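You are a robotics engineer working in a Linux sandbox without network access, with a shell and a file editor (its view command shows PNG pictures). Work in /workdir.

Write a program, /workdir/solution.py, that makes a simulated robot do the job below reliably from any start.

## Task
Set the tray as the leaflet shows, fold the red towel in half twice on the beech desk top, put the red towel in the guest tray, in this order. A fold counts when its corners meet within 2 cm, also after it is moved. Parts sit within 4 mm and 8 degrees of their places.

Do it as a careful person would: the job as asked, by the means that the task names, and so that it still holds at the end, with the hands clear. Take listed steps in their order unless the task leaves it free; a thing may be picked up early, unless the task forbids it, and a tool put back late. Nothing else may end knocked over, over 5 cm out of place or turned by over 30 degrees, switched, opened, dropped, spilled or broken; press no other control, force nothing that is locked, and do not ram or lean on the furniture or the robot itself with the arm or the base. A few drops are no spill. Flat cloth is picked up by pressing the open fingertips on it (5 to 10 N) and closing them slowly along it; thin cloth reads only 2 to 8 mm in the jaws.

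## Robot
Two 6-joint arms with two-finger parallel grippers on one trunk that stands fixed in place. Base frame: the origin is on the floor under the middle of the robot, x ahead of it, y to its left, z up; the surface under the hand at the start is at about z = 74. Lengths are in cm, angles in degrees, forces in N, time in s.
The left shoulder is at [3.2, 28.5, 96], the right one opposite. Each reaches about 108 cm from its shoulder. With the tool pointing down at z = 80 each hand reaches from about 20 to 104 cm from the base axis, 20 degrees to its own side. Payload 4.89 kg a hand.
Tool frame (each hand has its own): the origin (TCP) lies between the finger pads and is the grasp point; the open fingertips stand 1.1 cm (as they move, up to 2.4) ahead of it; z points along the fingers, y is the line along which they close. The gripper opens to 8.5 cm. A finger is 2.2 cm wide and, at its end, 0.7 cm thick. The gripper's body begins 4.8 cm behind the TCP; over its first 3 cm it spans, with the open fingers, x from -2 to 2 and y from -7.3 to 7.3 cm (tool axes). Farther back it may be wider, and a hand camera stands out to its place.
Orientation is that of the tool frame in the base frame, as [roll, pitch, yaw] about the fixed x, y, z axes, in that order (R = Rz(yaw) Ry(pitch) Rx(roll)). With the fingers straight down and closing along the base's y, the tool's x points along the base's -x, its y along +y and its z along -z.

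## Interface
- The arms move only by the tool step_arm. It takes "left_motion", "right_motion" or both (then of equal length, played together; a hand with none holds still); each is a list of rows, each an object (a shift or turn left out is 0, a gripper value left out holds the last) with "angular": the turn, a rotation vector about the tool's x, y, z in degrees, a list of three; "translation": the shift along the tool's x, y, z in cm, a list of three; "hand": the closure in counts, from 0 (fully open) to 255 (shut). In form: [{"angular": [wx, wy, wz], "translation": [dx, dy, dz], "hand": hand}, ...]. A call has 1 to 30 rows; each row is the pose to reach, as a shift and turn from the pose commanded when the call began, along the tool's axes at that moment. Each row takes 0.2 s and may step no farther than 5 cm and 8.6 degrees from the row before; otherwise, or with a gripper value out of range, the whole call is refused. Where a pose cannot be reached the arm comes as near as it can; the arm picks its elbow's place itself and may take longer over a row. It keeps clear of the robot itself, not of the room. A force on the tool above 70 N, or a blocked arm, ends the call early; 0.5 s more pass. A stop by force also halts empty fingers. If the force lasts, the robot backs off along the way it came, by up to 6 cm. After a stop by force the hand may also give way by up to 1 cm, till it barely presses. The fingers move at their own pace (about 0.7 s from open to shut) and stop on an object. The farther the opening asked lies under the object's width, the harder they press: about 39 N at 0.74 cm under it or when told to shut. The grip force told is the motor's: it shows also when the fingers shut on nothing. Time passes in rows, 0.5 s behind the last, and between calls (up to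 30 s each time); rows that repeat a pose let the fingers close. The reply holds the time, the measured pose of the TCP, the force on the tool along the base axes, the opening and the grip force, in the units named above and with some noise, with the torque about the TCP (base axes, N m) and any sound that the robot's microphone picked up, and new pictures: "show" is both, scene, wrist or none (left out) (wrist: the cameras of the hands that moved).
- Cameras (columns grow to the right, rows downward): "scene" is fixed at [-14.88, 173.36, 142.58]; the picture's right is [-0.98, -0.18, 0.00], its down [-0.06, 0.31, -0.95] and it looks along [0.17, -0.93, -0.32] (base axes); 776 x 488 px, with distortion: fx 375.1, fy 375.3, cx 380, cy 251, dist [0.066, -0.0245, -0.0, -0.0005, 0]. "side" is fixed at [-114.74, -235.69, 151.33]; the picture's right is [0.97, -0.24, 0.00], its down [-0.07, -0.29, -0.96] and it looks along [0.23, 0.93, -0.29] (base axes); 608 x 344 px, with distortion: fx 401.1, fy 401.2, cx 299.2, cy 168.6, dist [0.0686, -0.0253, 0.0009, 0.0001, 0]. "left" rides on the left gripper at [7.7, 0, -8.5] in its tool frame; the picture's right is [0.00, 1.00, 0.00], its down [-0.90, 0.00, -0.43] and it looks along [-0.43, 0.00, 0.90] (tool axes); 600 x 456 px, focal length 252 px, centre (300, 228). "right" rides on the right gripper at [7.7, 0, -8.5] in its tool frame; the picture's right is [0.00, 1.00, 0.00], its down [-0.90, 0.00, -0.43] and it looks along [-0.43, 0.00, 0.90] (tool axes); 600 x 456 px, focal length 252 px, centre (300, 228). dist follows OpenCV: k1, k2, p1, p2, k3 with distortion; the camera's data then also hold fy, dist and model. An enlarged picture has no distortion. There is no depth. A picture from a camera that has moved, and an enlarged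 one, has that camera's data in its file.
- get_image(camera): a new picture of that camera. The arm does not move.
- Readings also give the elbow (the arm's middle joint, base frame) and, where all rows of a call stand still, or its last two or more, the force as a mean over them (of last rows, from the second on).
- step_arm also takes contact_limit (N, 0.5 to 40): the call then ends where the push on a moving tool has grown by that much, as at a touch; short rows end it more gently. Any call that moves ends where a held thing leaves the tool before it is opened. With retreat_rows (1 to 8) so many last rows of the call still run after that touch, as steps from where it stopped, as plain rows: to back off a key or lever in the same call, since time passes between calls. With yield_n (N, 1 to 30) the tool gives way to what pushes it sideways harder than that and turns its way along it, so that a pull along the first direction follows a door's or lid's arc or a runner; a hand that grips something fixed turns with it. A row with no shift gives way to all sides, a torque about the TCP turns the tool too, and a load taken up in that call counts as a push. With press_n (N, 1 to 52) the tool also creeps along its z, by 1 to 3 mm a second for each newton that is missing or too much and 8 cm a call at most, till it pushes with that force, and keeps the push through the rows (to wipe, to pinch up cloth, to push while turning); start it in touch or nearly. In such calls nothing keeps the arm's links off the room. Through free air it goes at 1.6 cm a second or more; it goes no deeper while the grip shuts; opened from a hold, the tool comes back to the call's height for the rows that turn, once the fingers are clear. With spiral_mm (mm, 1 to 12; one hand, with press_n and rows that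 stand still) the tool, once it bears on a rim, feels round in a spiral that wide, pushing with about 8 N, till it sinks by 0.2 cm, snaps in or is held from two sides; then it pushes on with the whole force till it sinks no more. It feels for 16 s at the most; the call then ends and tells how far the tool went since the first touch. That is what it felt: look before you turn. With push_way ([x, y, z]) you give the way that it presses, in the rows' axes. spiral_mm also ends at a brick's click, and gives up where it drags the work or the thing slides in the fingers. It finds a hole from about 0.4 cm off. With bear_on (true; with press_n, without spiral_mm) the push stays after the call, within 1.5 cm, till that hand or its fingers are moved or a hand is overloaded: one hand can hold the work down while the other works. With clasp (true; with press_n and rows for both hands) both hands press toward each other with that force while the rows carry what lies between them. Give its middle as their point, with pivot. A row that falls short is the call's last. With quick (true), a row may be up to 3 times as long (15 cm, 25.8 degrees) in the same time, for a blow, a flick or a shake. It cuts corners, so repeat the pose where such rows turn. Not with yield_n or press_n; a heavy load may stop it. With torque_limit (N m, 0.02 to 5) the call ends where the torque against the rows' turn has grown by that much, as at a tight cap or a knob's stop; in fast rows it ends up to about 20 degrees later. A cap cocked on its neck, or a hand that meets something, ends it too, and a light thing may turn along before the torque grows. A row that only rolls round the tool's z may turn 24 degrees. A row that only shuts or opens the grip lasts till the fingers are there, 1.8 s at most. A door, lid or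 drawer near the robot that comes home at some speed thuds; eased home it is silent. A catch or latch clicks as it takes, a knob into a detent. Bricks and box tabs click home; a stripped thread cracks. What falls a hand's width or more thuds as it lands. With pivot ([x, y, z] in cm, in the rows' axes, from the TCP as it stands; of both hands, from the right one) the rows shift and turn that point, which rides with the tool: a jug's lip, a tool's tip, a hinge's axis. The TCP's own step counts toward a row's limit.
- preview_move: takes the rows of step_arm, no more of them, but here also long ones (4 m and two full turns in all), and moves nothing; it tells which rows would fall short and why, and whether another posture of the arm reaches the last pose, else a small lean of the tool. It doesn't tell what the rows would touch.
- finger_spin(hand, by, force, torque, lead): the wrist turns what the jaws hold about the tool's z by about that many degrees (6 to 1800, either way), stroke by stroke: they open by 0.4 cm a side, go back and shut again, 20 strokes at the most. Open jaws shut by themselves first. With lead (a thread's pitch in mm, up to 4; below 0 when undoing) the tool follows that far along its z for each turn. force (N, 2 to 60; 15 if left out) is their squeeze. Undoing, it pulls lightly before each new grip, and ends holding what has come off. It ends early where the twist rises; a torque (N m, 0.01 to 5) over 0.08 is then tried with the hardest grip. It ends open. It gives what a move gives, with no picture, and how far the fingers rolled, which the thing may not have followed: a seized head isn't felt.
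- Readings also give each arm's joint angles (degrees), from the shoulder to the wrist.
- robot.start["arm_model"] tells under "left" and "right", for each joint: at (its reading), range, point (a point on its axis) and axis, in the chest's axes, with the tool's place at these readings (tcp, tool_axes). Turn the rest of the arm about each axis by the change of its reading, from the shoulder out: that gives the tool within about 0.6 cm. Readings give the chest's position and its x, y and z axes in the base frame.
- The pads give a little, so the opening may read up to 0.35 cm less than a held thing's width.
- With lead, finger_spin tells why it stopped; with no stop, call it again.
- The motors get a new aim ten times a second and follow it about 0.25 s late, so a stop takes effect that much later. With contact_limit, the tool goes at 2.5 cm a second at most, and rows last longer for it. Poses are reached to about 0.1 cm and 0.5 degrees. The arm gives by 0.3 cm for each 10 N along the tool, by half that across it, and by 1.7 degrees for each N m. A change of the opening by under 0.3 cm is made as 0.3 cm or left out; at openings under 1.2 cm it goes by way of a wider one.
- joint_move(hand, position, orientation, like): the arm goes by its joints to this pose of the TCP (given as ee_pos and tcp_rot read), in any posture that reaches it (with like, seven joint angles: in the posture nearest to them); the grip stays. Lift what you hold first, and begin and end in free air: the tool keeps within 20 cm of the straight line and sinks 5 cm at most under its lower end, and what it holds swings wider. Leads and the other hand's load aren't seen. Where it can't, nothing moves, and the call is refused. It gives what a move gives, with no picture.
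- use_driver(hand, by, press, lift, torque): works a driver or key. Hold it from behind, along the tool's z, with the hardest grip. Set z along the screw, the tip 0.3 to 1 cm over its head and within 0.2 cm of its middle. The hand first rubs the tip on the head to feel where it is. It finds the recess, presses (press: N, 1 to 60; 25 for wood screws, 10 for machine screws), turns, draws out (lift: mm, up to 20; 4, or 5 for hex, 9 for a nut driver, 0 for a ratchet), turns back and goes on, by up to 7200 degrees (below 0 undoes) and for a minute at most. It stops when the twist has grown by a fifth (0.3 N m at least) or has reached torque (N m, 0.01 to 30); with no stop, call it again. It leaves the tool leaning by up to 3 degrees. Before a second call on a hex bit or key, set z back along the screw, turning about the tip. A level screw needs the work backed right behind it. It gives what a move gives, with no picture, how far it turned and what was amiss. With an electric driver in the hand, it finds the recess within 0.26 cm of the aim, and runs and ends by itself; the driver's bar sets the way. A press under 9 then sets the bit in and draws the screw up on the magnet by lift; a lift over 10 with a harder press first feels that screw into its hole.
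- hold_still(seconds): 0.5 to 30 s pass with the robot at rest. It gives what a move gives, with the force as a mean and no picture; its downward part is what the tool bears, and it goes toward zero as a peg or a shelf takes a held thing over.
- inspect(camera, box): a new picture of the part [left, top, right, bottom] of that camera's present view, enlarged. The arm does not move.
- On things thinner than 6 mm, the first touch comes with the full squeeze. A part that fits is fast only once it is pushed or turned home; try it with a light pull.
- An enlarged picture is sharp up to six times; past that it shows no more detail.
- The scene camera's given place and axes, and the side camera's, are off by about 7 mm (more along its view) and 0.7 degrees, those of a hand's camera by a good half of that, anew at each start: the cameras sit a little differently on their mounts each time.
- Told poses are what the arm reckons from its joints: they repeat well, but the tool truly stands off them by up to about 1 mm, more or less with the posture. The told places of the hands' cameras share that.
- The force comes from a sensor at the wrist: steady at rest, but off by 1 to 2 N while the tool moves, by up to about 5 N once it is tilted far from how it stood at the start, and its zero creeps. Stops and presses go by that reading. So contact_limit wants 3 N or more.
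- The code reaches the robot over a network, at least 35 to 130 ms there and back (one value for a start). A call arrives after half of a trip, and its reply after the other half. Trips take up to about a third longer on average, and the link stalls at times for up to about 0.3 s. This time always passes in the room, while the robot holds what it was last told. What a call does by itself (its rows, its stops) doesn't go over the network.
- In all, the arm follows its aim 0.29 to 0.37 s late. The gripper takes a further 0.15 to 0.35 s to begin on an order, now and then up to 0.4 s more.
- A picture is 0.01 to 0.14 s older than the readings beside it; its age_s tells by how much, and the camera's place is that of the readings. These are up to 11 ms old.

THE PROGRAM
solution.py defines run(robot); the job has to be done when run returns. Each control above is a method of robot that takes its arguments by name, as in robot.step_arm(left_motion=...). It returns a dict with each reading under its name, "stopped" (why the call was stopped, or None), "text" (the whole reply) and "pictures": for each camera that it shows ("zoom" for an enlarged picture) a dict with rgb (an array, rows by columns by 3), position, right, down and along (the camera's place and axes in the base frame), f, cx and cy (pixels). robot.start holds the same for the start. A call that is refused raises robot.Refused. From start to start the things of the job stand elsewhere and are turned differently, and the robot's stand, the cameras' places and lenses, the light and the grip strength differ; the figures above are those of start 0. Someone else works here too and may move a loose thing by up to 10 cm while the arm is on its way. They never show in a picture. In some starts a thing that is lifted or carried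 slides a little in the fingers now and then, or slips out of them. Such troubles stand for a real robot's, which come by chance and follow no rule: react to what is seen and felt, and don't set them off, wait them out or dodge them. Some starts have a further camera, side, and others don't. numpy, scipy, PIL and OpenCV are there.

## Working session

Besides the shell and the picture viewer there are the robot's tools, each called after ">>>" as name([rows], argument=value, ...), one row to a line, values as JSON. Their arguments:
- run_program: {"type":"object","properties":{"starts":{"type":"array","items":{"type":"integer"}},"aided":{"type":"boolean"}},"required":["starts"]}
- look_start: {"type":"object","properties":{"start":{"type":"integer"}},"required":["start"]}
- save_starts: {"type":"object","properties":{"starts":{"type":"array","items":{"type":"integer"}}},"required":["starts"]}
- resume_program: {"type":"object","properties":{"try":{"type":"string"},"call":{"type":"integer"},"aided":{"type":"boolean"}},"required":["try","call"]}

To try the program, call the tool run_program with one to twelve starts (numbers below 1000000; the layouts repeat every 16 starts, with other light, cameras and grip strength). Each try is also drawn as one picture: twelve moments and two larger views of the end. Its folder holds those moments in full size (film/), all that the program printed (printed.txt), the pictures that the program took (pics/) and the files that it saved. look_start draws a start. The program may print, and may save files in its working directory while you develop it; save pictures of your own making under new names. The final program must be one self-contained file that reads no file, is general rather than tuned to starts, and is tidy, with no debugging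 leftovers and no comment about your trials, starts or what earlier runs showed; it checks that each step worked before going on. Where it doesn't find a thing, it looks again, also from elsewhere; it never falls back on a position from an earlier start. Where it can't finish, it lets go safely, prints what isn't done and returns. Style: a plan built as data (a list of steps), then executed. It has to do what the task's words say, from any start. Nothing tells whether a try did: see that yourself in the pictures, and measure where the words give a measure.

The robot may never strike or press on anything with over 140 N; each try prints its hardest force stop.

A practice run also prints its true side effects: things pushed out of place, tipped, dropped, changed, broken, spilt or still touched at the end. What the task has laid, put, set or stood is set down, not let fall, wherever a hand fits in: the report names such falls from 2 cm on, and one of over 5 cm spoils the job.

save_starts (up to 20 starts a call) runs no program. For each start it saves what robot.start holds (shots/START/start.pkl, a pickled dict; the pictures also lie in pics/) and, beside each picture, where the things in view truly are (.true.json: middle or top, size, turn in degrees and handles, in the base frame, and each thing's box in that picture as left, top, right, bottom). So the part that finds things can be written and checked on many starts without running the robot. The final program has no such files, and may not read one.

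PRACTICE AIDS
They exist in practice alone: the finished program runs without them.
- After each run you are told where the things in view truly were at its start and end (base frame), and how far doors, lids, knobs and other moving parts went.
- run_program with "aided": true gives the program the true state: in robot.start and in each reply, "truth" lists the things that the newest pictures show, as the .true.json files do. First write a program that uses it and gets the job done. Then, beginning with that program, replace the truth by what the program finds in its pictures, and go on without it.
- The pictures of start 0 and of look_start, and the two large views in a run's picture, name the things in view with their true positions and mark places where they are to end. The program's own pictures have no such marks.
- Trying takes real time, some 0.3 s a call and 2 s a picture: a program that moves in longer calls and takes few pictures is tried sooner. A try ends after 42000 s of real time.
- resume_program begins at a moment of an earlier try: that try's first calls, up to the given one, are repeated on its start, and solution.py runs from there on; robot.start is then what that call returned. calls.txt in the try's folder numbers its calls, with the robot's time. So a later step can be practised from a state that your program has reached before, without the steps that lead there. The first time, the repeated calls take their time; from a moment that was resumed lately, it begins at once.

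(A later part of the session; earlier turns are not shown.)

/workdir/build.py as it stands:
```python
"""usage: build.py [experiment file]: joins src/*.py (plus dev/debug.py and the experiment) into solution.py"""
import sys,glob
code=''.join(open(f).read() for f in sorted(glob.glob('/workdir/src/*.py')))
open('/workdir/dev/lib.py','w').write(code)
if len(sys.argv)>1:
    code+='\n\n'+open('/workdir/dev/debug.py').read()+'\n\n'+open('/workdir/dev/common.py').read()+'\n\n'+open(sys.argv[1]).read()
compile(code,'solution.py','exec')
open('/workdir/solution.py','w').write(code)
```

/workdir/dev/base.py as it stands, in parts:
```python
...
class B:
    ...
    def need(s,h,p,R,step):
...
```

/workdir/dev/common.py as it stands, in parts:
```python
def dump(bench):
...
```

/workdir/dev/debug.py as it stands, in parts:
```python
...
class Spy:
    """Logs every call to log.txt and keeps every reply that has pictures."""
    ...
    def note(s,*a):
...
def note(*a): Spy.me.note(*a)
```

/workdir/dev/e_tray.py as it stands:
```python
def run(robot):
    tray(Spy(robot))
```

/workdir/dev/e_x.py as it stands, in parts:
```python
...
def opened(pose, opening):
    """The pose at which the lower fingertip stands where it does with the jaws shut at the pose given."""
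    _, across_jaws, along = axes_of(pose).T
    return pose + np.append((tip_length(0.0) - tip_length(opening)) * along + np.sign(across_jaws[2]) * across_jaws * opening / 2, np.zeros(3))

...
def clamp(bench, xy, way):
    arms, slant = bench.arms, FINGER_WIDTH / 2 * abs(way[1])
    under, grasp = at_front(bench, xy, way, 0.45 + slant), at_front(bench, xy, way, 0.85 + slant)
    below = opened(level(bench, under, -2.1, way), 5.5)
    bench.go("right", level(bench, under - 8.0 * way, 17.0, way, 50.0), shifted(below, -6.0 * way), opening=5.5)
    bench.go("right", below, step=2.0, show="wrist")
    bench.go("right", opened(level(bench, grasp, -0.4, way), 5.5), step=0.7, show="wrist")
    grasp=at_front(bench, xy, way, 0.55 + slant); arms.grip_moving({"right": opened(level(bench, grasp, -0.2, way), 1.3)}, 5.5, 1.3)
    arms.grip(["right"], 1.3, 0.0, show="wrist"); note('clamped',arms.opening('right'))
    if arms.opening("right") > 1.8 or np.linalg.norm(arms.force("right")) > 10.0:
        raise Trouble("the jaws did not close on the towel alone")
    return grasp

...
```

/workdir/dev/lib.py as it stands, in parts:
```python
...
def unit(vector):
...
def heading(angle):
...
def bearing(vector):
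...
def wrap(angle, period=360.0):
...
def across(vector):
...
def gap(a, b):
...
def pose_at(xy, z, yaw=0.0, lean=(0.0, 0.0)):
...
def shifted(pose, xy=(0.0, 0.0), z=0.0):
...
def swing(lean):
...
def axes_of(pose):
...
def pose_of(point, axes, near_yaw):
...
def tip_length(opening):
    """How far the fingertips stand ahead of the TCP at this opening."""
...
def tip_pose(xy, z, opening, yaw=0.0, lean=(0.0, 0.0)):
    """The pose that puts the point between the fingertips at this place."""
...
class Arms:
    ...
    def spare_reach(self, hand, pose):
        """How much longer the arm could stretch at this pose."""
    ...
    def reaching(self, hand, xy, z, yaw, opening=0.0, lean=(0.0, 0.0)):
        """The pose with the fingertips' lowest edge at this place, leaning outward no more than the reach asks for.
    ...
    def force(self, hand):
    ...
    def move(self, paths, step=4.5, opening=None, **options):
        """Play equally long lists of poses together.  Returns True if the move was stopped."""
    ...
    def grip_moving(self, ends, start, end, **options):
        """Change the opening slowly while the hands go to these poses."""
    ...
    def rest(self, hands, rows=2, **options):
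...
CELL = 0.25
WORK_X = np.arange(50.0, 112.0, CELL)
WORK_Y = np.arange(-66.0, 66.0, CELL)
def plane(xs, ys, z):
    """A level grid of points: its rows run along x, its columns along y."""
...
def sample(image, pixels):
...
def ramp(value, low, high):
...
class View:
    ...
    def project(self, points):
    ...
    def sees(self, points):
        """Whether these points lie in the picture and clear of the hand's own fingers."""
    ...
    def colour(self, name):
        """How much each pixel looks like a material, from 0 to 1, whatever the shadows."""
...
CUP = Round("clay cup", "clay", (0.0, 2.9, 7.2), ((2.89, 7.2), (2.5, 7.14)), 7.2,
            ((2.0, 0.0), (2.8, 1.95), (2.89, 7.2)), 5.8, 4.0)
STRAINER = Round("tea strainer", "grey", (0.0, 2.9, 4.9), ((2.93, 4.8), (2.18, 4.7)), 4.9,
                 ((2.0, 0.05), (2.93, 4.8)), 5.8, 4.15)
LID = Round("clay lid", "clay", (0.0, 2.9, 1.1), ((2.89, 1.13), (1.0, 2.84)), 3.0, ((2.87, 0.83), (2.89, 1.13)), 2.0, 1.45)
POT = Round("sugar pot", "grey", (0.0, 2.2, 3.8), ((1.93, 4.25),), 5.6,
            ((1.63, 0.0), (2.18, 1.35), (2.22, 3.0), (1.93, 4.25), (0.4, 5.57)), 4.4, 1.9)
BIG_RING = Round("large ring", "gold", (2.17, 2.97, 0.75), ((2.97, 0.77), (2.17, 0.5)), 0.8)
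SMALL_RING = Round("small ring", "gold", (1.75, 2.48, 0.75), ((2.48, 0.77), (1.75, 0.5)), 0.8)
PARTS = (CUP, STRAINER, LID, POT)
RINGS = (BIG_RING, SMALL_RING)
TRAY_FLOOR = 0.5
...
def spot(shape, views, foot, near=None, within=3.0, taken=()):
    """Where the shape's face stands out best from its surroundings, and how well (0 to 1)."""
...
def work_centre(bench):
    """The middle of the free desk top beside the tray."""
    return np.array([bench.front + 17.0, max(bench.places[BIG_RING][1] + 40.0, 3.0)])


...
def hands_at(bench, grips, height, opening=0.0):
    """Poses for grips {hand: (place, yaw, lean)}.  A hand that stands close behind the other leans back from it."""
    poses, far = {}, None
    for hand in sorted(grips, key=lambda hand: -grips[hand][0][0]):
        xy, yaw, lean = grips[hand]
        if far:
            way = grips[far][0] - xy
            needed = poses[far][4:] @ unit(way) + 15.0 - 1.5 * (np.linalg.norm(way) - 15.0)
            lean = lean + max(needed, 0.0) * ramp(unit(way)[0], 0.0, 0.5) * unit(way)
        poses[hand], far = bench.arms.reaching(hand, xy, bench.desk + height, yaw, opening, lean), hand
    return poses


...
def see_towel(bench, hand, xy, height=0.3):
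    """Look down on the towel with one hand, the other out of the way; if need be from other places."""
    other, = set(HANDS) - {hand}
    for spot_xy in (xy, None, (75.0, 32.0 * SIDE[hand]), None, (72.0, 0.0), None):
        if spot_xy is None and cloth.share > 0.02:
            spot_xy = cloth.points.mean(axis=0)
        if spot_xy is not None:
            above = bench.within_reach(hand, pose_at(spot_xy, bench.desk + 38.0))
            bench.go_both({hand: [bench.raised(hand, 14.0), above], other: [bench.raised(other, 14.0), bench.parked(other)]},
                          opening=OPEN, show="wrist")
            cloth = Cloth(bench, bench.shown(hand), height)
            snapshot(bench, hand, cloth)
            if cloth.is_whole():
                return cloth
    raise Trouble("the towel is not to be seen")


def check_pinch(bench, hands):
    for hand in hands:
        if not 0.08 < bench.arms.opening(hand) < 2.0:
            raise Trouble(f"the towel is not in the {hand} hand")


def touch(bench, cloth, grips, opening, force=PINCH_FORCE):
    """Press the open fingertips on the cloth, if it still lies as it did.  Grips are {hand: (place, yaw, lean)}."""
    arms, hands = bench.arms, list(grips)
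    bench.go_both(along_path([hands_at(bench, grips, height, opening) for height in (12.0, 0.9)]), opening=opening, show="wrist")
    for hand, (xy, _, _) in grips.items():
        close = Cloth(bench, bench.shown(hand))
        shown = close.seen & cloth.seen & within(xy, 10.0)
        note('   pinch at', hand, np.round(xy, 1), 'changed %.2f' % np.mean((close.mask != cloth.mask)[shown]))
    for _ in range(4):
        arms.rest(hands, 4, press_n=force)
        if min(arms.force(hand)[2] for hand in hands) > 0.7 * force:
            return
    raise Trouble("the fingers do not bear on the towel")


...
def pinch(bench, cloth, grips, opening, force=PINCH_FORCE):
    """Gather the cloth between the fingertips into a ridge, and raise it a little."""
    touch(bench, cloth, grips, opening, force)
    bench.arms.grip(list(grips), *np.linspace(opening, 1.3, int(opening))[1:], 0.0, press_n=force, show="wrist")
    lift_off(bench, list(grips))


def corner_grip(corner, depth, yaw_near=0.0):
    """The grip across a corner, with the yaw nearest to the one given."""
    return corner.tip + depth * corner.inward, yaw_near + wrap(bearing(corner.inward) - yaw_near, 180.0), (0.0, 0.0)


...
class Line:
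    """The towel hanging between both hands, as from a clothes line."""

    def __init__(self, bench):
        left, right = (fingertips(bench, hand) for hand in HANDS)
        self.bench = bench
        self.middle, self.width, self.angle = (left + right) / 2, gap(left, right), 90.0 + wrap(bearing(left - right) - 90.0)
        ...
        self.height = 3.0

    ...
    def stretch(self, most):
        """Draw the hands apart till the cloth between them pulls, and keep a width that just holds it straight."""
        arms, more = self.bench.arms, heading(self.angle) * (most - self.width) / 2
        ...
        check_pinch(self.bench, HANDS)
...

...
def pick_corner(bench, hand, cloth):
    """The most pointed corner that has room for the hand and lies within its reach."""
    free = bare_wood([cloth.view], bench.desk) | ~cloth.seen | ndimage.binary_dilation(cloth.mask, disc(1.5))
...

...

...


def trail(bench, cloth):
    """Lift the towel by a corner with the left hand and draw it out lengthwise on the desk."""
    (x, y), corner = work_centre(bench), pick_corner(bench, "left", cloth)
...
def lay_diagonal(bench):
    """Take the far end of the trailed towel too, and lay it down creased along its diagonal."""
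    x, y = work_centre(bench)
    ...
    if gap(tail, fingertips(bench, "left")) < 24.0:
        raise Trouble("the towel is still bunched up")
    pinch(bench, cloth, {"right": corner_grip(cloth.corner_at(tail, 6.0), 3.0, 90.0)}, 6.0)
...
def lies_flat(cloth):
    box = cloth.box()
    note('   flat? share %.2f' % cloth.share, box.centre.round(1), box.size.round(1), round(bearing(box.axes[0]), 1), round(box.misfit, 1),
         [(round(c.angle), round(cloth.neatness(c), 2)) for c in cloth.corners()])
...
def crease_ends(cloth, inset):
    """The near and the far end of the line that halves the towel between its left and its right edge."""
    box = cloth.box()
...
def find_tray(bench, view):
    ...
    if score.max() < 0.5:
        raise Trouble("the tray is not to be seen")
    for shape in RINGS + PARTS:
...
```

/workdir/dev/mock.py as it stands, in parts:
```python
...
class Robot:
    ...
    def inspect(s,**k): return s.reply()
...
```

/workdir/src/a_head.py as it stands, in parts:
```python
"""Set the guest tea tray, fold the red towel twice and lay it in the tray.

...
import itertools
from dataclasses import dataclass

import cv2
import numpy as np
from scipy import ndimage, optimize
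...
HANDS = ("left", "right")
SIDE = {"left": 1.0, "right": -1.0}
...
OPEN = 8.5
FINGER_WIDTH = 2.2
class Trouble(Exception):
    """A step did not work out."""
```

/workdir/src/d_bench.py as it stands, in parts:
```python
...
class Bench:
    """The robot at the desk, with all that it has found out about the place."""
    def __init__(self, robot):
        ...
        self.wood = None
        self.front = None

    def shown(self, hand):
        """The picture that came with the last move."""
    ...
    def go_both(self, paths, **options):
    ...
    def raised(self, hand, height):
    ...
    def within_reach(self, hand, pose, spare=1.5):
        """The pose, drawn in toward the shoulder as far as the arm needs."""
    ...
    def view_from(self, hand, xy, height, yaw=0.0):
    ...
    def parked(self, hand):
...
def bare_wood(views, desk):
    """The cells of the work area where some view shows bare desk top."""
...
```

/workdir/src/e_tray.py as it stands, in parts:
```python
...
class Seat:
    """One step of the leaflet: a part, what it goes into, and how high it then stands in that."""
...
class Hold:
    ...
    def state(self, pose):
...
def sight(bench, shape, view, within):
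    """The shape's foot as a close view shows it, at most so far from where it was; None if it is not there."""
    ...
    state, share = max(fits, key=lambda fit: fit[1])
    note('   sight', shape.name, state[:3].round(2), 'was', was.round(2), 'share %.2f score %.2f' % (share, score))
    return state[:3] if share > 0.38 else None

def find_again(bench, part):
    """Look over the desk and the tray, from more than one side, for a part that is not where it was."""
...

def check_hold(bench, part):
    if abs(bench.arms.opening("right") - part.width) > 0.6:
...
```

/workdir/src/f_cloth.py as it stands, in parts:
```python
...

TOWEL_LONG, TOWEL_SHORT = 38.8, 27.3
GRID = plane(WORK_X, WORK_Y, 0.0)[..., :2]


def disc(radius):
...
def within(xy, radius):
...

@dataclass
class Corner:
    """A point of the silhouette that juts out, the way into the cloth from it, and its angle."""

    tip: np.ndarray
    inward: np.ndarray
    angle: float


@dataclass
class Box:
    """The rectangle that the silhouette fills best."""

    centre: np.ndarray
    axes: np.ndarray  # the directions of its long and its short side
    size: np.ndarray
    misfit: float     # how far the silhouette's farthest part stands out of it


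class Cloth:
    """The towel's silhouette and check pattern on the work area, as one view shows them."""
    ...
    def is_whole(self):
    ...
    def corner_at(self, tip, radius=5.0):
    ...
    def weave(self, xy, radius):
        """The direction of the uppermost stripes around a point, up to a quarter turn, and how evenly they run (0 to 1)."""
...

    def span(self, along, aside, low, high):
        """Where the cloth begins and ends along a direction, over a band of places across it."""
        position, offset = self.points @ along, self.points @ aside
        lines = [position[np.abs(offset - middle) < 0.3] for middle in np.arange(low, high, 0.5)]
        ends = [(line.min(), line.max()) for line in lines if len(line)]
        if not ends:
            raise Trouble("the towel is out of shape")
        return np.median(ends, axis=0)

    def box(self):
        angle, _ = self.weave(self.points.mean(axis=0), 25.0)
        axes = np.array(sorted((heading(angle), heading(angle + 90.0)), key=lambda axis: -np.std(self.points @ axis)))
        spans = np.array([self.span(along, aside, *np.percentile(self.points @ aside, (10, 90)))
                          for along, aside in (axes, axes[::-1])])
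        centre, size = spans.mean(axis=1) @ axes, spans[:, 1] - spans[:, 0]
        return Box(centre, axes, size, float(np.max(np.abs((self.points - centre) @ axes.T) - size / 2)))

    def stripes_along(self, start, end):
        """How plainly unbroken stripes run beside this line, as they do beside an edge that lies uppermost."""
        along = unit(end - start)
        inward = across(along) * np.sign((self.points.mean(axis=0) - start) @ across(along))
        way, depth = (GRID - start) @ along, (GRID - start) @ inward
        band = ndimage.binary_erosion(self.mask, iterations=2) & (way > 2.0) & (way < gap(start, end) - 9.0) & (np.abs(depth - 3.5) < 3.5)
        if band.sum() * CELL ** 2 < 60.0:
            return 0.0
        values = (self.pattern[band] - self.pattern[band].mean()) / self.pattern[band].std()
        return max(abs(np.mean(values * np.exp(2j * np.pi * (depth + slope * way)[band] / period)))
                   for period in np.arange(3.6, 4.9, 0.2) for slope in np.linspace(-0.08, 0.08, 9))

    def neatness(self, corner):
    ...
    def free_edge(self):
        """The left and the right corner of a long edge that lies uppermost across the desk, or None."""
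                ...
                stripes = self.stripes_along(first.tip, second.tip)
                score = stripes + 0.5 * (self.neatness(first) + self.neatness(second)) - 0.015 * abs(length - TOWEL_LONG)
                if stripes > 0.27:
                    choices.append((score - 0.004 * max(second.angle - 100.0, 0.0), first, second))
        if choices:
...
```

```bash
cd /workdir && mkdir -p dev/old && cp -r src dev/old/src_ctx3 && python - <<'E'
import re
s=open('src/f_cloth.py').read()
s=s.replace('''TOWEL_LONG, TOWEL_SHORT = 38.8, 27.3
''','''TOWEL_LONG, TOWEL_SHORT = 38.8, 27.3
AHEAD, LEFT = np.array([1.0, 0.0]), np.array([0.0, 1.0])
CORNERS = np.array([[1.0, 1.0], [-1.0, 1.0], [-1.0, -1.0], [1.0, -1.0]])
''')
a=s.index('@dataclass\nclass Box'); b=s.index('class Cloth')
s=s[:a]+'''@dataclass
class Box:
    """The rectangle that the silhouette fills best."""

    centre: np.ndarray
    axes: np.ndarray  # the directions of its sides: away from the robot, and to the left
    size: np.ndarray

    @property
    def skew(self):
        return bearing(self.axes[0])

    def corner(self, signs, inset=0.0):
        return self.centre + (np.asarray(signs) * (self.size / 2 - inset)) @ self.axes


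'''+s[b:]
a=s.index('    def span(self'); b=s.index('    def stripes_along')
s=s[:a]+'''    def span(self, along, aside, low, high):
        """Where the cloth begins and ends along a direction, over a band of places across it."""
        position, offset = self.points @ along, self.points @ aside
        lines = [position[np.abs(offset - middle) < 0.3] for middle in np.arange(low, high, 0.25)]
        ends = [(line.min(), line.max()) for line in lines if len(line)]
        if not ends:
            raise Trouble("the towel is out of shape")
        return np.median(ends, axis=0)

    @cached_property
    def box(self):
        angle, _ = self.weave(self.points.mean(axis=0), 25.0)
        axes = np.array([heading(angle), heading(angle + 90.0)])
        spans = np.array([self.span(along, aside, *np.percentile(self.points @ aside, (10, 90)))
                          for along, aside in (axes, axes[::-1])])
        return Box(spans.mean(axis=1) @ axes, axes, spans[:, 1] - spans[:, 0])

    def beside(self, axis, side, low=1.0, high=4.0):
        """Where the cloth begins and ends along one axis of its box, in a band inside one of the box's edges."""
        along, aside = self.box.axes[axis], side * self.box.axes[1 - axis]
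        edge = self.box.centre @ aside + self.box.size[1 - axis] / 2
        return self.span(along, aside, edge - high, edge - low)

    def shortfalls(self, size):
        """For each corner, how far the silhouette stays behind that of a sheet of this size."""
        offsets = (self.points - self.box.centre) @ self.box.axes.T
        return (np.sum(size) / 2 - np.max(offsets @ CORNERS.T, axis=0)) / np.sqrt(2.0)

'''+s[b:]
s=s.replace('''                score = stripes + 0.5 * (self.neatness(first) + self.neatness(second)) - 0.015 * abs(length - TOWEL_LONG)
''','''                score = stripes + 0.5 * (self.neatness(first) + self.neatness(second)) - 0.015 * abs(length - TOWEL_LONG)
                score += 0.15 * (self.share > 0.75 and first.tip[0] > self.box.centre[0])
''')
open('src/f_cloth.py','w').write(s)

s=open('src/a_head.py').read()
s=s.replace('from dataclasses import dataclass\n','from dataclasses import dataclass\nfrom functools import cached_property, partial\nfrom typing import Callable, Optional\n')
open('src/a_head.py','w').write(s)

s=open('src/d_bench.py').read()
s=s.replace("        self.front = None\n","        self.front = None\n        self.cloth = None\n")
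open('src/d_bench.py','w').write(s)

s=open('src/e_tray.py').read()
a=s.index('def find_again'); b=s.index('def check_hold')
s=s[:a]+'''def ground(bench, xy):
    """The height of what a part stands on at this place: the tray's floor or the desk."""
    offset = xy[:2] - np.mean([bench.places[ring][:2] for ring in RINGS], axis=0)
    return bench.desk + TRAY_FLOOR * (-30.3 < offset[0] < 6.0 and abs(offset[1]) < 10.0)


def find_again(bench, part):
    """Look for a part that is not where it was: under the hand, then from further sides, and each time closely at the best guess."""
    others = [bench.places[other] for other in PARTS if other is not part and other.colour == part.colour]
    for xy, yaw in ((bench.arms.pose("right")[:2], 0.0), ((78.0, -25.0), 0.0), ((74.0, -4.0), 20.0), ((70.0, -45.0), -20.0)):
        guess, score = spot(part, [bench.view_from("right", xy, 30.0, yaw)], bench.desk, taken=others)
        note('   find_again', part.name, guess.round(2), 'score %.2f' % score)
        if score > 0.25:
            bench.places[part] = np.append(guess[:2], ground(bench, guess))
            foot = sight(bench, part, bench.view_from("right", guess[:2] + 2.0 * heading(0.0), 17.0), 6.0)
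            if foot is not None:
                bench.places[part] = foot
                return
    raise Trouble(f"the {part.name} is not to be found")


'''+s[b:]
open('src/e_tray.py','w').write(s)
E
cat > src/g_towel.py <<'E'


# ---------------------------------------------------------------- handling the towel

PINCH_FORCE = 7.0
UPRIGHT = np.zeros(2)


def other_hand(hand):
    return HANDS[1 - HANDS.index(hand)]


def work_centre(bench):
    """The middle of the free desk top beside the tray."""
    return np.array([bench.front + 17.0, max(bench.places[BIG_RING][1] + 41.0, 6.0)])


def fingertips(bench, hand):
    pose = bench.arms.pose(hand)
    return (pose[:3] + tip_length(0.0) * axes_of(pose)[:, 2])[:2]


def hand_at(bench, hand, xy, height, yaw):
    return bench.arms.reaching(hand, xy, bench.desk + height, yaw)


def hands_at(bench, grips, height, opening=0.0):
    """Poses for grips {hand: (place, yaw, lean)}.  A hand that stands close behind the other leans back from it."""
    poses, far = {}, None
    for hand in sorted(grips, key=lambda hand: -grips[hand][0][0]):
        xy, yaw, lean = grips[hand]
        if far:
            way = grips[far][0] - xy
            needed = poses[far][4:] @ unit(way) + 15.0 - 1.5 * (np.linalg.norm(way) - 15.0)
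            lean = lean + max(needed, 0.0) * ramp(unit(way)[0], 0.0, 0.5) * unit(way)
        poses[hand], far = bench.arms.reaching(hand, xy, bench.desk + height, yaw, opening, lean), hand
    return poses


def along_path(stations):
    return {hand: [poses[hand] for poses in stations] for hand in stations[0]}


def see_towel(bench, hand, xy, height=0.3):
    """Look down on the towel with one hand, the other out of the way; if need be from other places."""
    for hand, place in ((hand, xy), ("left", (75.0, 32.0)), ("right", (75.0, -32.0)), ("left", (64.0, 0.0))):
        for _ in range(2):
            above, other = bench.within_reach(hand, pose_at(place, bench.desk + 38.0)), other_hand(hand)
            bench.go_both({hand: [bench.raised(hand, 14.0), above], other: [bench.raised(other, 14.0), bench.parked(other)]},
                          opening=OPEN, show="wrist")
            bench.cloth = Cloth(bench, bench.shown(hand), height)
            snapshot(bench, hand, bench.cloth)
            if bench.cloth.is_whole():
                return bench.cloth
            if bench.cloth.share < 0.02:
                break
            place = bench.cloth.points.mean(axis=0)
    raise Trouble("the towel is not to be seen")


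def holds_cloth(bench, hand):
    return 0.08 < bench.arms.opening(hand) < 1.8


def check_pinch(bench, hands):
    for hand in hands:
        if not holds_cloth(bench, hand):
            raise Trouble(f"the towel is not in the {hand} hand")


def bear(bench, hands, force, **options):
    """Press the fingertips down till they bear with about this force."""
    for _ in range(4):
        bench.arms.rest(hands, 4, press_n=force, **options)
        if min(bench.arms.force(hand)[2] for hand in hands) > 0.6 * force:
            return
    raise Trouble("the fingers do not bear on the towel")


def touch(bench, grips, opening, force=PINCH_FORCE, **options):
    """Press the open fingertips on the cloth, if it still lies as last seen.  Grips are {hand: (place, yaw, lean)}."""
    bench.go_both(along_path([hands_at(bench, grips, height, opening) for height in (12.0, 0.9)]), opening=opening, show="wrist")
    for hand, (xy, _, _) in grips.items():
        close = Cloth(bench, bench.shown(hand))
        changed = (close.mask != bench.cloth.mask)[close.seen & bench.cloth.seen & within(xy, 10.0)]
        note('   touch', hand, np.round(xy, 1), 'changed %.2f' % np.mean(changed))
        if changed.sum() > 0.35 * len(changed):
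            raise Trouble("the towel has been moved")
    bear(bench, list(grips), force, **options)


def pinch(bench, grips, opening):
    """Gather the cloth between the fingertips into a ridge, and raise it a little."""
    arms, hands = bench.arms, list(grips)
    touch(bench, grips, opening)
    if arms.grip(hands, *np.linspace(opening, 1.3, int(opening))[1:], 0.0, press_n=PINCH_FORCE):
        arms.grip(hands, 1.3, 0.0, press_n=PINCH_FORCE)
    carry(bench, {hand: [shifted(arms.pose(hand), z=3.0)] for hand in hands}, step=2.0)
    note('   pinched', [bench.arms.opening(hand) for hand in hands])


def corner_grip(corner, depth, yaw_near=0.0):
    """The grip across a corner, with the yaw nearest to the one given."""
    return corner.tip + depth * corner.inward, yaw_near + wrap(bearing(corner.inward) - yaw_near, 180.0), UPRIGHT


def carry(bench, paths, step=2.5):
    bench.go_both(paths, step=step, show="wrist")
    check_pinch(bench, paths)


def lift(bench, hands, height=9.0):
    bench.go_both({hand: [bench.within_reach(hand, shifted(bench.arms.pose(hand), z=height))] for hand in hands}, step=3.0)


def let_go(bench, hands, opening=4.5, **options):
    bench.arms.grip(hands, *np.linspace(0.0, opening, 5 if options else 3)[1:], **options)
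    lift(bench, hands)


def lay_on_desk(bench, hand):
    """Bring the towel that hangs from this hand over the free desk top, and lay it down there."""
    arms, centre = bench.arms, work_centre(bench)
    yaw = np.clip(arms.pose(hand)[3], -90.0, 90.0)
    way = ((centre, 40.0), (centre + 10.0 * SIDE[hand] * LEFT, 2.5))
    arms.move({hand: [bench.raised(hand, 30.0)] + [hand_at(bench, hand, xy, height, yaw) for xy, height in way]}, step=3.0)
    let_go(bench, [hand])


class Line:
    """The towel hanging between both hands, as from a clothes line."""

    def __init__(self, bench):
        left, right = (fingertips(bench, hand) for hand in HANDS)
        self.bench = bench
        self.middle, self.width, self.angle = (left + right) / 2, gap(left, right), 90.0 + wrap(bearing(left - right) - 90.0)
        self.twists = {hand: bench.arms.pose(hand)[3] - self.angle for hand in HANDS}
        self.height = 3.0

    def _poses(self, middle, height, angle):
        half = heading(angle) * self.width / 2
        return hands_at(self.bench, {hand: (middle + SIDE[hand] * half, angle + self.twists[hand], UPRIGHT) for hand in HANDS}, height)

    def go(self, *way, angle=90.0):
        """Carry it through these places (its middle, its height), turned so that it runs at this angle toward the left hand."""
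        states = [np.array([*self.middle, self.height, self.angle])]
        for middle, height in way:
            count = int(abs(angle - states[-1][3]) / 15.0) + 1
            states += list(np.linspace(states[-1], [*middle, height, angle], count + 1)[1:])
        carry(self.bench, along_path([self._poses(state[:2], *state[2:]) for state in states[1:]]))
        (self.middle, self.height), self.angle = way[-1], angle

    def stretch(self, most):
        """Draw the hands apart till the cloth between them pulls, and keep a width that just holds it straight."""
        arms, more = self.bench.arms, heading(self.angle) * (most - self.width) / 2
        arms.move({hand: [shifted(arms.pose(hand), SIDE[hand] * more)] for hand in HANDS}, step=0.5, contact_limit=3.0)
        check_pinch(self.bench, HANDS)
        self.width = gap(*(fingertips(self.bench, hand) for hand in HANDS)) - 0.7
        note('   stretched to %.1f' % (self.width + 0.7))


# ---------------------------------------------------------------- spreading the towel

FLAT = np.array([TOWEL_SHORT, TOWEL_LONG])
CORNER_DEPTH = 2.6
WIPE_FORCE = 3.0


def pick_corner(bench, hand):
    """The most pointed corner that has room for the hand and lies within its reach."""
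    cloth = bench.cloth
    free = bare_wood([cloth.view], bench.desk) | ~cloth.seen | ndimage.binary_dilation(cloth.mask, disc(1.5))
    things = GRID[~ndimage.binary_closing(free, disc(1.0), border_value=1) & (GRID[..., 0] > bench.front + 3.0)]
    middle = cloth.points.mean(axis=0)

    def cost(corner):
        xy, yaw, _ = corner_grip(corner, 3.0)
        room = np.linalg.norm(things - xy, axis=1).min(initial=10.0)
        reach = min(bench.arms.spare_reach(hand, tip_pose(xy, bench.desk, 0.0, yaw)), xy[0] - bench.front - 1.0)
        evenness = cloth.weave(xy, 5.0)[1]
        return corner.angle - 3.0 * gap(corner.tip, middle) - 80.0 * evenness - 12.0 * room - 15.0 * min(reach, 2.0)

    farthest = cloth.points[np.argmax(np.linalg.norm(cloth.points - middle, axis=1))]
    return min(cloth.corners() or [cloth.corner_at(farthest)], key=cost)


def fetch(bench):
    """Bring the towel over from the right hand's side of the desk."""
    pinch(bench, {"right": (bench.cloth.points.mean(axis=0), 0.0, UPRIGHT)}, 5.0)
    lay_on_desk(bench, "right")


def trail(bench):
    """Lift the towel by a corner with the left hand and draw it out lengthwise on the desk."""
    (x, y), corner = work_centre(bench), pick_corner(bench, "left")
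    grip = corner_grip(corner, 2.8)
    pinch(bench, {"left": grip}, 4.8)
    turned = -90.0 if heading(grip[1]) @ corner.inward > 0 else 90.0
    way = (((x - 2.0, y + 6.0), 45.0), ((x - 2.0, y - 24.0), 45.0), ((x - 1.0, y - 14.0), 39.0), ((x, y + 26.0), 2.5))
    carry(bench, {"left": [hand_at(bench, "left", bench.cloth.points.mean(axis=0), 26.0, grip[1])]
                  + [hand_at(bench, "left", place, height, turned) for place, height in way]}, step=3.3)


def lay_diagonal(bench):
    """Take the far end of the trailed towel too, and lay it down creased along its diagonal."""
    (x, y), front = work_centre(bench), bench.front
    cloth = bench.cloth = Cloth(bench, bench.view_from("right", (x, y - 8.0), 36.0))
    snapshot(bench, "right", cloth)
    lengths = np.linalg.norm(cloth.points - fingertips(bench, "left"), axis=1)
    if lengths.max(initial=0.0) < 24.0:
        raise Trouble("the towel is still bunched up")
    pinch(bench, {"right": corner_grip(cloth.corner_at(cloth.points[np.argmax(lengths)], 6.0), 3.0, 90.0)}, 6.0)
    line = Line(bench)
    line.width, line.twists = line.width - 1.0, {"left": bench.arms.pose("left")[3] - 90.0, "right": 0.0}
    line.go(((x, y), 12.0), ((front + 28.0, y), 25.0))
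    line.stretch(44.0)
    line.go(((front + 31.0, y), 23.0), ((front + 26.0, y), 18.0), ((front + 8.0, y), 1.2))
    let_go(bench, HANDS)


def lay_flat(bench, corners, turn_over=False):
    """Lift a long edge by its left and right corner till the towel hangs open, and lay it down with that edge leading.

    Laid away from the robot, its tail is drawn over the desk's edge, which combs it out.
    """
    (left, right), (x, y), front = corners, work_centre(bench), bench.front
    normal = across(left.tip - right.tip)
    outward = np.sign(normal[0] * (normal @ (left.tip - bench.cloth.points.mean(axis=0))))
    yaws = {hand: 45.0 * SIDE[hand] * outward for hand in HANDS}
    pinch(bench, {hand: corner_grip(corner, CORNER_DEPTH, 0.8 * yaws[hand]) for hand, corner in zip(HANDS, corners)}, 2 * CORNER_DEPTH)
    line = Line(bench)
    line.width, line.twists = min(line.width, 31.0), {hand: yaws[hand] - 90.0 for hand in HANDS}
    line.go(((x, y), 14.0), ((x - 8.0 * outward, y), 28.0))
    line.stretch(38.0)
    if outward > 0 or turn_over:
        line.go(((front - 4.0, y), 27.5))
        line.go(((front - 2.0, y), 22.5), ((front + 12.0, y), 10.0), ((front + 28.0, y), 2.0 if turn_over else 0.7))
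    else:
        line.go(((front + 33.0, y), 27.5), ((front + 29.0, y), 23.5), ((front + 6.0, y), 0.7))
    if turn_over:
        let_go(bench, HANDS, 2 * CORNER_DEPTH)
    else:
        bear(bench, HANDS, 4.0)
        let_go(bench, HANDS, 2 * CORNER_DEPTH, press_n=4.0)


def lies_open(bench):
    """Whether the towel lies in one layer, but for its corners, with room to work all round it."""
    box = bench.cloth.box
    ahead, aside = box.centre - work_centre(bench)
    note('   open? share %.2f' % bench.cloth.share, box.centre.round(1), box.size.round(1), round(box.skew, 1))
    return bench.cloth.share > 0.8 and np.all(box.size > FLAT - 5.5) and abs(box.skew) < 12.0 and abs(ahead) < 3.5 and abs(aside) < 6.0


def spread_towel(bench):
    """Open the towel out, each time from the edge that lies best."""
    lays = 0
    see_towel(bench, "left", bench.cloth.box.centre if bench.cloth else work_centre(bench) + 18.0 * LEFT)
    for _ in range(7):
        if lies_open(bench):
            return
        corners = lays < 2 and bench.cloth.free_edge()
        lays = lays + 1 if corners else 0
        if corners:
            lay_flat(bench, corners)
        elif bench.cloth.box.centre[1] < work_centre(bench)[1] - 18.0:
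            fetch(bench)
        else:
            trail(bench)
            lay_diagonal(bench)
        see_towel(bench, "left", work_centre(bench), 0.2)


def wipe(bench, hand, start, end):
    """Stroke over the cloth with the shut fingers."""
    last = hand_at(bench, hand, end, 0.6, wrap(bearing(end - start) + 90.0, 180.0))
    first = shifted(last, start - end)
    bench.go(hand, bench.raised(hand, 8.0), shifted(first, z=5.0), first, opening=0.0)
    bear(bench, [hand], WIPE_FORCE)
    bench.go(hand, shifted(bench.arms.pose(hand), end - start), step=1.5, press_n=WIPE_FORCE, show="wrist")


def wipe_corners(bench, corners):
    """Hold the towel's middle down with one hand, and stroke these corners out with the other."""
    box = bench.cloth.box
    missing = np.clip(FLAT - box.size, 0.0, 5.0)
    for hand in HANDS:
        own, holder = corners[corners[:, 1] == SIDE[hand]], other_hand(hand)
        if len(own):
            bench.go(hand, bench.raised(hand, 14.0), hand_at(bench, hand, box.centre + 24.0 * SIDE[hand] * LEFT, 14.0, 0.0))
            grip = (box.centre - 4.0 * SIDE[hand] * LEFT, 0.0, UPRIGHT)
            bench.go(holder, bench.raised(holder, 10.0), *(hands_at(bench, {holder: grip}, height, 7.0)[holder] for height in (10.0, 0.6)), opening=7.0)
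            bear(bench, [holder], 10.0, bear_on=True)
            for signs in own:
                way, end = unit(signs * (missing + 3.0)) @ box.axes, box.corner(signs, -0.7 * missing - 1.2)
                start = end - (12.0 + np.linalg.norm(missing)) * way
                wipe(bench, hand, start, end - way * max(bench.front + 0.8 - end[0], 0.0) / abs(way[0]))
            lift(bench, HANDS, 8.0)
    see_towel(bench, "left", box.centre, 0.2)


def short_corners(bench):
    shortfalls = bench.cloth.shortfalls(FLAT)
    note('   flat? share %.2f' % bench.cloth.share, bench.cloth.box.size.round(1), 'short', shortfalls.round(1))
    return CORNERS[shortfalls > 0.9]


def lies_flat(bench):
    return lies_open(bench) and not len(short_corners(bench))


def smooth_towel(bench):
    """Stroke the corners out.  One that stays short is tucked under, so the towel is turned over to get at it."""
    for turn_over in (False, True):
        if turn_over:
            cloth = bench.cloth
            tips = [cloth.points[np.argmax(cloth.points @ (signs @ cloth.box.axes))] for signs in CORNERS[1:3]]
            lay_flat(bench, [cloth.corner_at(tip) for tip in tips], turn_over=True)
            see_towel(bench, "left", work_centre(bench), 0.2)
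        short_corners(bench)
        corners = CORNERS
        for _ in range(2):
            if not lies_open(bench):
                return
            wipe_corners(bench, corners)
            corners = short_corners(bench)
            if not len(corners) and not force_flip(turn_over):
                return
            if not len(corners):
                break


# ---------------------------------------------------------------- folding the towel

HALVED = np.array([18.9, TOWEL_SHORT])
QUARTERED = np.array([18.9, 13.1])
COMPARTMENT = np.array([24.4, 19.8])
OVERHANG = 2.6
SKEW = 12.0


def crease_ends(cloth, inset):
    """The near and the far end of the line that halves the towel between its left and its right edge."""
    away, left = cloth.box.axes
    ends = []
    for side in (-1.0, 1.0):
        middle = cloth.beside(1, side, 1.5, 4.5).mean()
        ends.append(middle * left + (cloth.span(side * away, left, middle - 2.5, middle + 2.5)[1] - inset) * side * away)
    return ends


def fold_once(bench):
    """Lift the towel by its middle line, so that its halves hang side by side, and lay it down over the desk's edge.

    It is laid askew, so that the left pair of corners juts out over the edge where the jaws can get under it.
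    """
    near, far = crease_ends(bench.cloth, 1.6)
    yaw, way, angle = bearing(far - near), heading(SKEW), 90.0 + SKEW
    pinch(bench, {"left": (far, yaw, UPRIGHT), "right": (near, yaw, UPRIGHT)}, 5.0)
    line = Line(bench)
    line.width -= 0.3
    line.go((line.middle, TOWEL_LONG / 2), angle=line.angle)
    line.stretch(line.width + 4.0)
    end = np.array([bench.front - OVERHANG, work_centre(bench)[1] + 11.0]) + 17.3 * way - TOWEL_SHORT / 2 * across(way)
    line.go((end - 23.0 * way, 20.0), angle=angle)
    line.go(*((end - back * way, height) for back, height in ((22.0, 15.0), (17.0, 11.5), (4.0, 2.5), (0.0, 0.7))), angle=angle)
    let_go(bench, HANDS, 4.0)
    see_towel(bench, "right", work_centre(bench) - 6.0 * AHEAD, 0.4)


def is_halved(bench):
    cloth = bench.cloth
    depths, width = [np.ptp(cloth.beside(0, side)) for side in (-1.0, 1.0)], np.ptp(cloth.beside(1, -1.0))
    note('   halved? share %.3f' % cloth.share, cloth.box.centre.round(1), cloth.box.size.round(2), round(cloth.box.skew, 1), np.round(depths, 2), round(width, 2), cloth.shortfalls(cloth.box.size).round(1))
    return np.all(np.abs(cloth.box.size - HALVED) < 2.0) and max(depths) < HALVED[0] + 1.5 and width < HALVED[1] + 2.0


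def turned(xy, about, angle):
    offset = xy - about
    return about + offset[0] * heading(angle) + offset[1] * heading(angle + 90.0)


def slide(bench, xy, crest, shift, turn, height):
    """Press on the crest of a crease, which ties the layers together, and slide and turn the towel by it."""
    note('   slide', xy.round(1), np.round(shift, 1), round(turn, 1))
    centre = turned(bench.cloth.box.centre, xy, turn) + shift
    touch(bench, {"right": (xy, wrap(bearing(crest) + 45.0, 180.0) + 45.0, UPRIGHT)}, 7.5)
    pose = bench.arms.pose("right")
    bench.go("right", pose_at(pose[:2] + shift, pose[2], pose[3] + turn, pose[4:]), step=0.8, press_n=6.0)
    see_towel(bench, "right", centre, height)


def level(bench, xy, height, way, lean=75.0, roll=90.0):
    """A pose with the fingers pointing nearly level along this way, one above the other."""
    return tip_pose(xy, bench.desk + height, 0.0, bearing(way) + roll, lean * way)


def opened(pose, opening):
    """The pose at which the lower fingertip stands where it does with the jaws shut at the pose given."""
    _, jaws, along = axes_of(pose).T
    shift = (tip_length(0.0) - tip_length(opening)) * along + np.sign(jaws[2]) * jaws * opening / 2
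    return shifted(pose, shift[:2], shift[2])


def clamp(bench, xy, way):
    """Take the layers that jut out over the desk's edge flat between the right hand's jaws.  Returns where."""
    arms = bench.arms

    def before_edge(distance):
        return xy + way * (bench.front - distance - FINGER_WIDTH / 2 * abs(way[1]) - xy[0]) / way[0]

    below = opened(level(bench, before_edge(0.45), -2.1, way), 5.5)
    bench.go("right", level(bench, before_edge(8.0), 17.0, way, 50.0), shifted(below, -6.0 * way), opening=5.5)
    bench.go("right", below, step=2.0, show="wrist")
    bench.go("right", opened(level(bench, before_edge(0.8), -0.4, way), 5.5), step=0.7, show="wrist")
    arms.grip_moving({"right": opened(level(bench, before_edge(0.5), -0.2, way), 1.3)}, 5.5, 1.3)
    arms.grip(["right"], 1.3, 0.0, show="wrist")
    note('   clamped', arms.opening("right"))
    if not holds_cloth(bench, "right") or np.linalg.norm(arms.force("right")) > 10.0:
        raise Trouble("the jaws did not close on the towel alone")
    return before_edge(0.5)


def unclamp(bench):
    """Open the right hand's jaws upward and draw the lower finger out from under the cloth."""
    pose = opened(bench.arms.pose("right"), 4.0)
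    bench.arms.grip_moving({"right": pose}, 0.9, 4.0, show="wrist")
    along = axes_of(pose)[:, 2]
    back = shifted(pose, -4.0 * along[:2], -4.0 * along[2])
    bench.go("right", back, shifted(back, -3.0 * unit(along[:2]), 9.0), step=1.5, show="wrist")


def jut_pair(bench):
    """Turn the halved towel till its left pair of corners juts out as far as the jaws need."""
    for _ in range(3):
        box = bench.cloth.box
        missing = box.corner((-1.0, 1.0))[0] - bench.front + OVERHANG
        note('   overhang %.2f' % (OVERHANG - missing))
        if -0.6 < missing < 0.8:
            return
        turn = np.clip(box.skew + 3.2 * missing, 7.0, 21.0) - box.skew
        slide(bench, box.corner((1.0, 0.0), 2.0), box.axes[1], np.clip(2.0 * missing, -5.0, 5.0) * box.axes[1], turn, 0.4)
    raise Trouble("the towel's corners do not jut out over the desk's edge")


def fold_twice(bench):
    """Turn the left half over onto the right: its corners in the right hand's jaws, its far end in the left hand's."""
    jut_pair(bench)
    arms, cloth = bench.arms, bench.cloth
    (away, left), yaw = cloth.box.axes, cloth.box.skew
    near_right, near_left = cloth.beside(1, -1.0, 0.7, 3.5)[0], cloth.beside(1, -1.0, 2.5, 5.5)[1]
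    far, (far_right, far_left) = cloth.beside(0, 1.0, 3.0, 8.0)[1] - 3.5, cloth.beside(1, 1.0, 2.5, 5.5)
    start = clamp(bench, (near_left - 1.6) * left, away)
    end = start + (near_right + 1.6 - start @ left) * left - 0.3 * away
    touch(bench, {"left": (far * away + (far_left - 1.3) * left, yaw, 2.0 * left)}, 4.0)
    arms.grip_moving({"left": shifted(arms.pose("left"), -1.35 * left)}, 4.0, 1.3, press_n=PINCH_FORCE)
    arms.grip(["left"], 1.3, 0.0, press_n=PINCH_FORCE)
    far_start, far_end = fingertips(bench, "left"), (far - 0.7) * away + (far_right + 3.0) * left

    def arc(share):
        over, up, low = (1 - np.cos(np.pi * share)) / 2, np.sin(np.pi * share), 0.3 + 0.9 * share
        return {"right": level(bench, start + over * (end - start), low + 9.7 * up, away, 75.0 - 15.0 * share, 90.0 - 180.0 * share),
                "left": hand_at(bench, "left", far_start + over * (far_end - far_start), low + 7.7 * up, yaw)}

    for shares in np.split(np.linspace(0.125, 1.0, 8), 2):
        carry(bench, along_path([arc(share) for share in shares]))
    arms.grip_moving({"left": shifted(arms.pose("left"), -1.5 * left, 0.3)}, 0.9, 3.0)
    bench.go("left", *(bench.within_reach("left", shifted(arms.pose("left"), -1.5 * left, z)) for z in (2.5, 6.0)), step=1.5, show="wrist")
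    holder = {"left": (far * away + (far_right + 6.5) * left, yaw, UPRIGHT)}
    bench.go("left", *(hands_at(bench, holder, height, 3.0)["left"] for height in (7.0, 1.3)), step=2.5)
    bear(bench, ["left"], 5.0, bear_on=True, show="wrist")
    unclamp(bench)
    lift(bench, ["left"])
    see_towel(bench, "right", end + 8.0 * away + 5.0 * left, 0.8)


def is_quartered(bench):
    cloth = bench.cloth
    depth, width = np.ptp(cloth.beside(0, -1.0)), np.ptp(cloth.beside(1, -1.0))
    note('   quartered? share %.3f' % cloth.share, cloth.box.centre.round(1), cloth.box.size.round(2), round(cloth.box.skew, 1), round(depth, 2), round(width, 2), cloth.shortfalls(cloth.box.size).round(1))
    return np.all(np.abs(cloth.box.size - QUARTERED) < 3.0)


# ---------------------------------------------------------------- laying the towel in the tray

def find_tray(bench):
    """The middle of the tray's towel compartment, as the last view of the towel shows it."""
    view, grid = bench.cloth.view, plane(WORK_X, WORK_Y, bench.desk + 1.8)
    guess = np.mean([bench.places[ring][:2] for ring in RINGS], axis=0) - 18.1 * AHEAD
    dark = np.where(view.sees(grid), 1.0 - sample(view.colour("wood"), view.project(grid)), 0.5).astype(np.float32)
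    x, y = np.meshgrid(np.arange(-60, 61) * CELL, np.arange(-60, 61) * CELL, indexing="ij")
    outside = np.maximum(-x - 12.85, np.abs(y) - 10.5)
    kernel = np.where((np.abs(outside) < 1.3) & (x < 10.0), -np.sign(outside), 0.0)
    score = cv2.filter2D(dark, -1, (kernel / np.sum(kernel > 0)).astype(np.float32)) * within(guess, 12.0)
    centre = GRID[np.unravel_index(np.argmax(score), score.shape)]
    note('   tray', centre, 'guess', guess.round(1), 'score %.2f' % score.max())
    if score.max() < 0.5:
        bench.cloth.view = bench.view_from("right", guess, 38.0)
        return None
    for shape in RINGS + PARTS:
        bench.places[shape] = bench.places[shape] + np.append(centre - guess, 0.0)
    return centre


def see_tray(bench):
    for _ in range(2):
        centre = find_tray(bench)
        if centre is not None:
            return centre
    raise Trouble("the tray is not to be seen")


def jut_stack(bench):
    """Slide the folded towel square to the desk's edge, till its stack of corners juts out over it."""
    for _ in range(4):
        cloth, box = bench.cloth, bench.cloth.box
        stack = np.array([cloth.beside(0, -1.0, 1.5, 4.5)[0], box.corner((-1.0, -1.0), 3.0) @ box.axes[1]]) @ box.axes
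        note('   overhang %.2f' % (bench.front - stack[0]))
        if -0.4 < bench.front - stack[0] - OVERHANG < 0.7 and abs(box.skew) < 10.0:
            return stack
        xy, turn = box.corner((1.0, 1.0), (8.0, 2.3)), -box.skew - 2.0
        slide(bench, xy, box.axes[0], (bench.front - OVERHANG - 0.3 - turned(stack, xy, turn)[0]) * AHEAD, turn, 0.8)
    raise Trouble("the towel's corners do not jut out over the desk's edge")


def stow_towel(bench):
    """Take all four corners in the jaws, so that they stay together, and lay the towel down in the tray."""
    stack = jut_stack(bench)
    box, tray = bench.cloth.box, see_tray(bench)
    start = clamp(bench, stack, box.axes[0])
    if bench.arms.opening("right") < 0.33:
        raise Trouble("not all layers of the towel are in the jaws")
    lever = box.axes @ (box.corner((1.0, 0.0), QUARTERED[0] / 2) - start)
    way, end = unit(lever), tray - lever
    hang = way @ (lever + QUARTERED / 2) + 0.5

    def pose(xy, height, pitch, ahead=AHEAD):
        axes = swing(-pitch * turned(way, UPRIGHT, bearing(ahead))) @ axes_of(level(bench, xy, 0.0, ahead, 90.0))
        return pose_of(np.append(xy, bench.desk + height) - tip_length(0.0) * axes[:, 2], axes, 90.0)

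    rise = ((1.5, 5.0, 25.0), (6.0, 13.0, 45.0), (11.0, hang + 3.0, 65.0))
    descent = ((hang - 3.0, hang + 0.5, 65.0), (0.5 * hang, 0.78 * hang, 58.0), (2.8, 7.5, 52.0), (0.0, 2.1, 50.0))
    carry(bench, {"right": [pose(start + out * way @ box.axes, height, pitch, box.axes[0]) for out, height, pitch in rise]
                  + [pose(end + (hang - 2.0) * way, hang + 3.5, 65.0)]})
    carry(bench, {"right": [pose(end + out * way, height, pitch) for out, height, pitch in descent]}, step=2.0)
    unclamp(bench)
    see_towel(bench, "right", tray, 1.3)


def is_stowed(bench):
    reach = np.abs(bench.cloth.points - see_tray(bench)).max(axis=0)
    note('   stowed?', reach)
    return is_quartered(bench) and np.all(reach < COMPARTMENT / 2 + 0.8)
E
cat > src/h_plan.py <<'E'


# ---------------------------------------------------------------- the plan

@dataclass(frozen=True)
class Step:
    """One step of the job.  A step on the towel has a test that tells from the last look at it whether its result holds."""

    name: str
    action: Callable
    holds: Optional[Callable] = None


LEAFLET = (Seat(CUP, BIG_RING, 0.0), Seat(STRAINER, CUP, 3.2), Seat(LID, STRAINER, 4.3), Seat(POT, SMALL_RING, 0.0, -45.0))

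PLAN = [
    Step("find the tea things", survey),
    *(Step(f"set the {seat.part.name} in the {seat.base.name}", partial(set_part, seat=seat)) for seat in LEAFLET),
    Step("spread the towel out", spread_towel, lies_open),
    Step("smooth its corners", smooth_towel, lies_flat),
    Step("fold it in half", fold_once, is_halved),
    Step("fold it in half again", fold_twice, is_quartered),
    Step("lay it in the tray", stow_towel, is_stowed),
]
SETBACKS = 8


def free_hands(bench):
    """Take the hands clear, and lay down the towel if one of them holds it in the air."""
    arms = bench.arms
    aloft = [hand for hand in HANDS if holds_cloth(bench, hand) and arms.pose(hand)[2] > bench.desk + 7.0][:1]
    for hand in reversed(HANDS):
        if hand not in aloft:
            arms.grip([hand], max(arms.opening(hand), 5.0))
            along = axes_of(arms.pose(hand))[:, 2]
            back = bench.within_reach(hand, shifted(arms.pose(hand), -5.0 * along[:2], -5.0 * along[2]))
            high = bench.within_reach(hand, shifted(back, z=max(bench.desk + 18.0 - back[2], 0.0)))
            arms.move({hand: [back, high, bench.parked(hand)]}, step=3.5)
    for hand in aloft:
        lay_on_desk(bench, hand)


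def step_to_repeat(bench, index):
    """After a setback: the last step up to this one that can start from the towel as it now lies."""
    if PLAN[index - 1].holds and PLAN[index].holds:
        see_towel(bench, "right", bench.cloth.box.centre, 0.5)
        while PLAN[index - 1].holds and not PLAN[index - 1].holds(bench):
            index -= 1
    return index


def run(robot):
    bench, index, setbacks, shaken = Bench(robot), 0, 0, False
    while index < len(PLAN) and setbacks <= SETBACKS:
        try:
            if shaken:
                free_hands(bench)
                index, shaken = step_to_repeat(bench, index), False
            step = PLAN[index]
            note('STEP', step.name)
            step.action(bench)
            if step.holds and not step.holds(bench):
                raise Trouble("the towel does not lie as it should")
            dump(bench)
            index += 1
        except (Trouble, robot.Refused) as trouble:
            print(f"setback in '{PLAN[index].name}': {trouble}")
            note('SETBACK', trouble)
            setbacks, shaken = setbacks + 1, True
    if index < len(PLAN):
        print("not done:", "; ".join(step.name for step in PLAN[index:]))
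        free_hands(bench)
E
cat > dev/e_all.py <<'E'
START=int(os.getcwd().split('start')[-1])
FLIP={51,63}
def force_flip(turned): return START in FLIP and not turned
SETBACKS=3
_run=run
def run(robot): _run(Spy(robot))
E
cat >> dev/common.py <<'E'
def snapshot(bench,hand,cloth):
    if cloth.share<0.02: return
    v=cloth.view; px=v.project(np.column_stack([cloth.points,np.full(len(cloth.points),bench.desk)])); lo,hi=px.min(0)-20,px.max(0)+20
    c=(lo+hi)/2; h=max((hi-lo)[0]/2,(hi-lo)[1]/2*600/456); h=np.array([h,h*456/600]); c=np.clip(c,h,v.size-h)
    try: bench.robot.inspect(camera=hand,box=[int(x) for x in (*(c-h),*(c+h))])
    except Exception as e: note('zoom',e)
    if 'red towel' in Spy.me.truth:
        C=corners(); d=np.linalg.norm(C[:,None]-C[None],axis=-1); note('   TRUTH',str(C.tolist()).replace(' ',''),'sides %.1f %.1f / %.1f %.1f diag %.1f %.1f all %.2f'%(d[0,1],d[2,3],d[0,3],d[1,2],d[0,2],d[1,3],d.max()))
E
python build.py dev/e_all.py && echo built
```

```text
built
```

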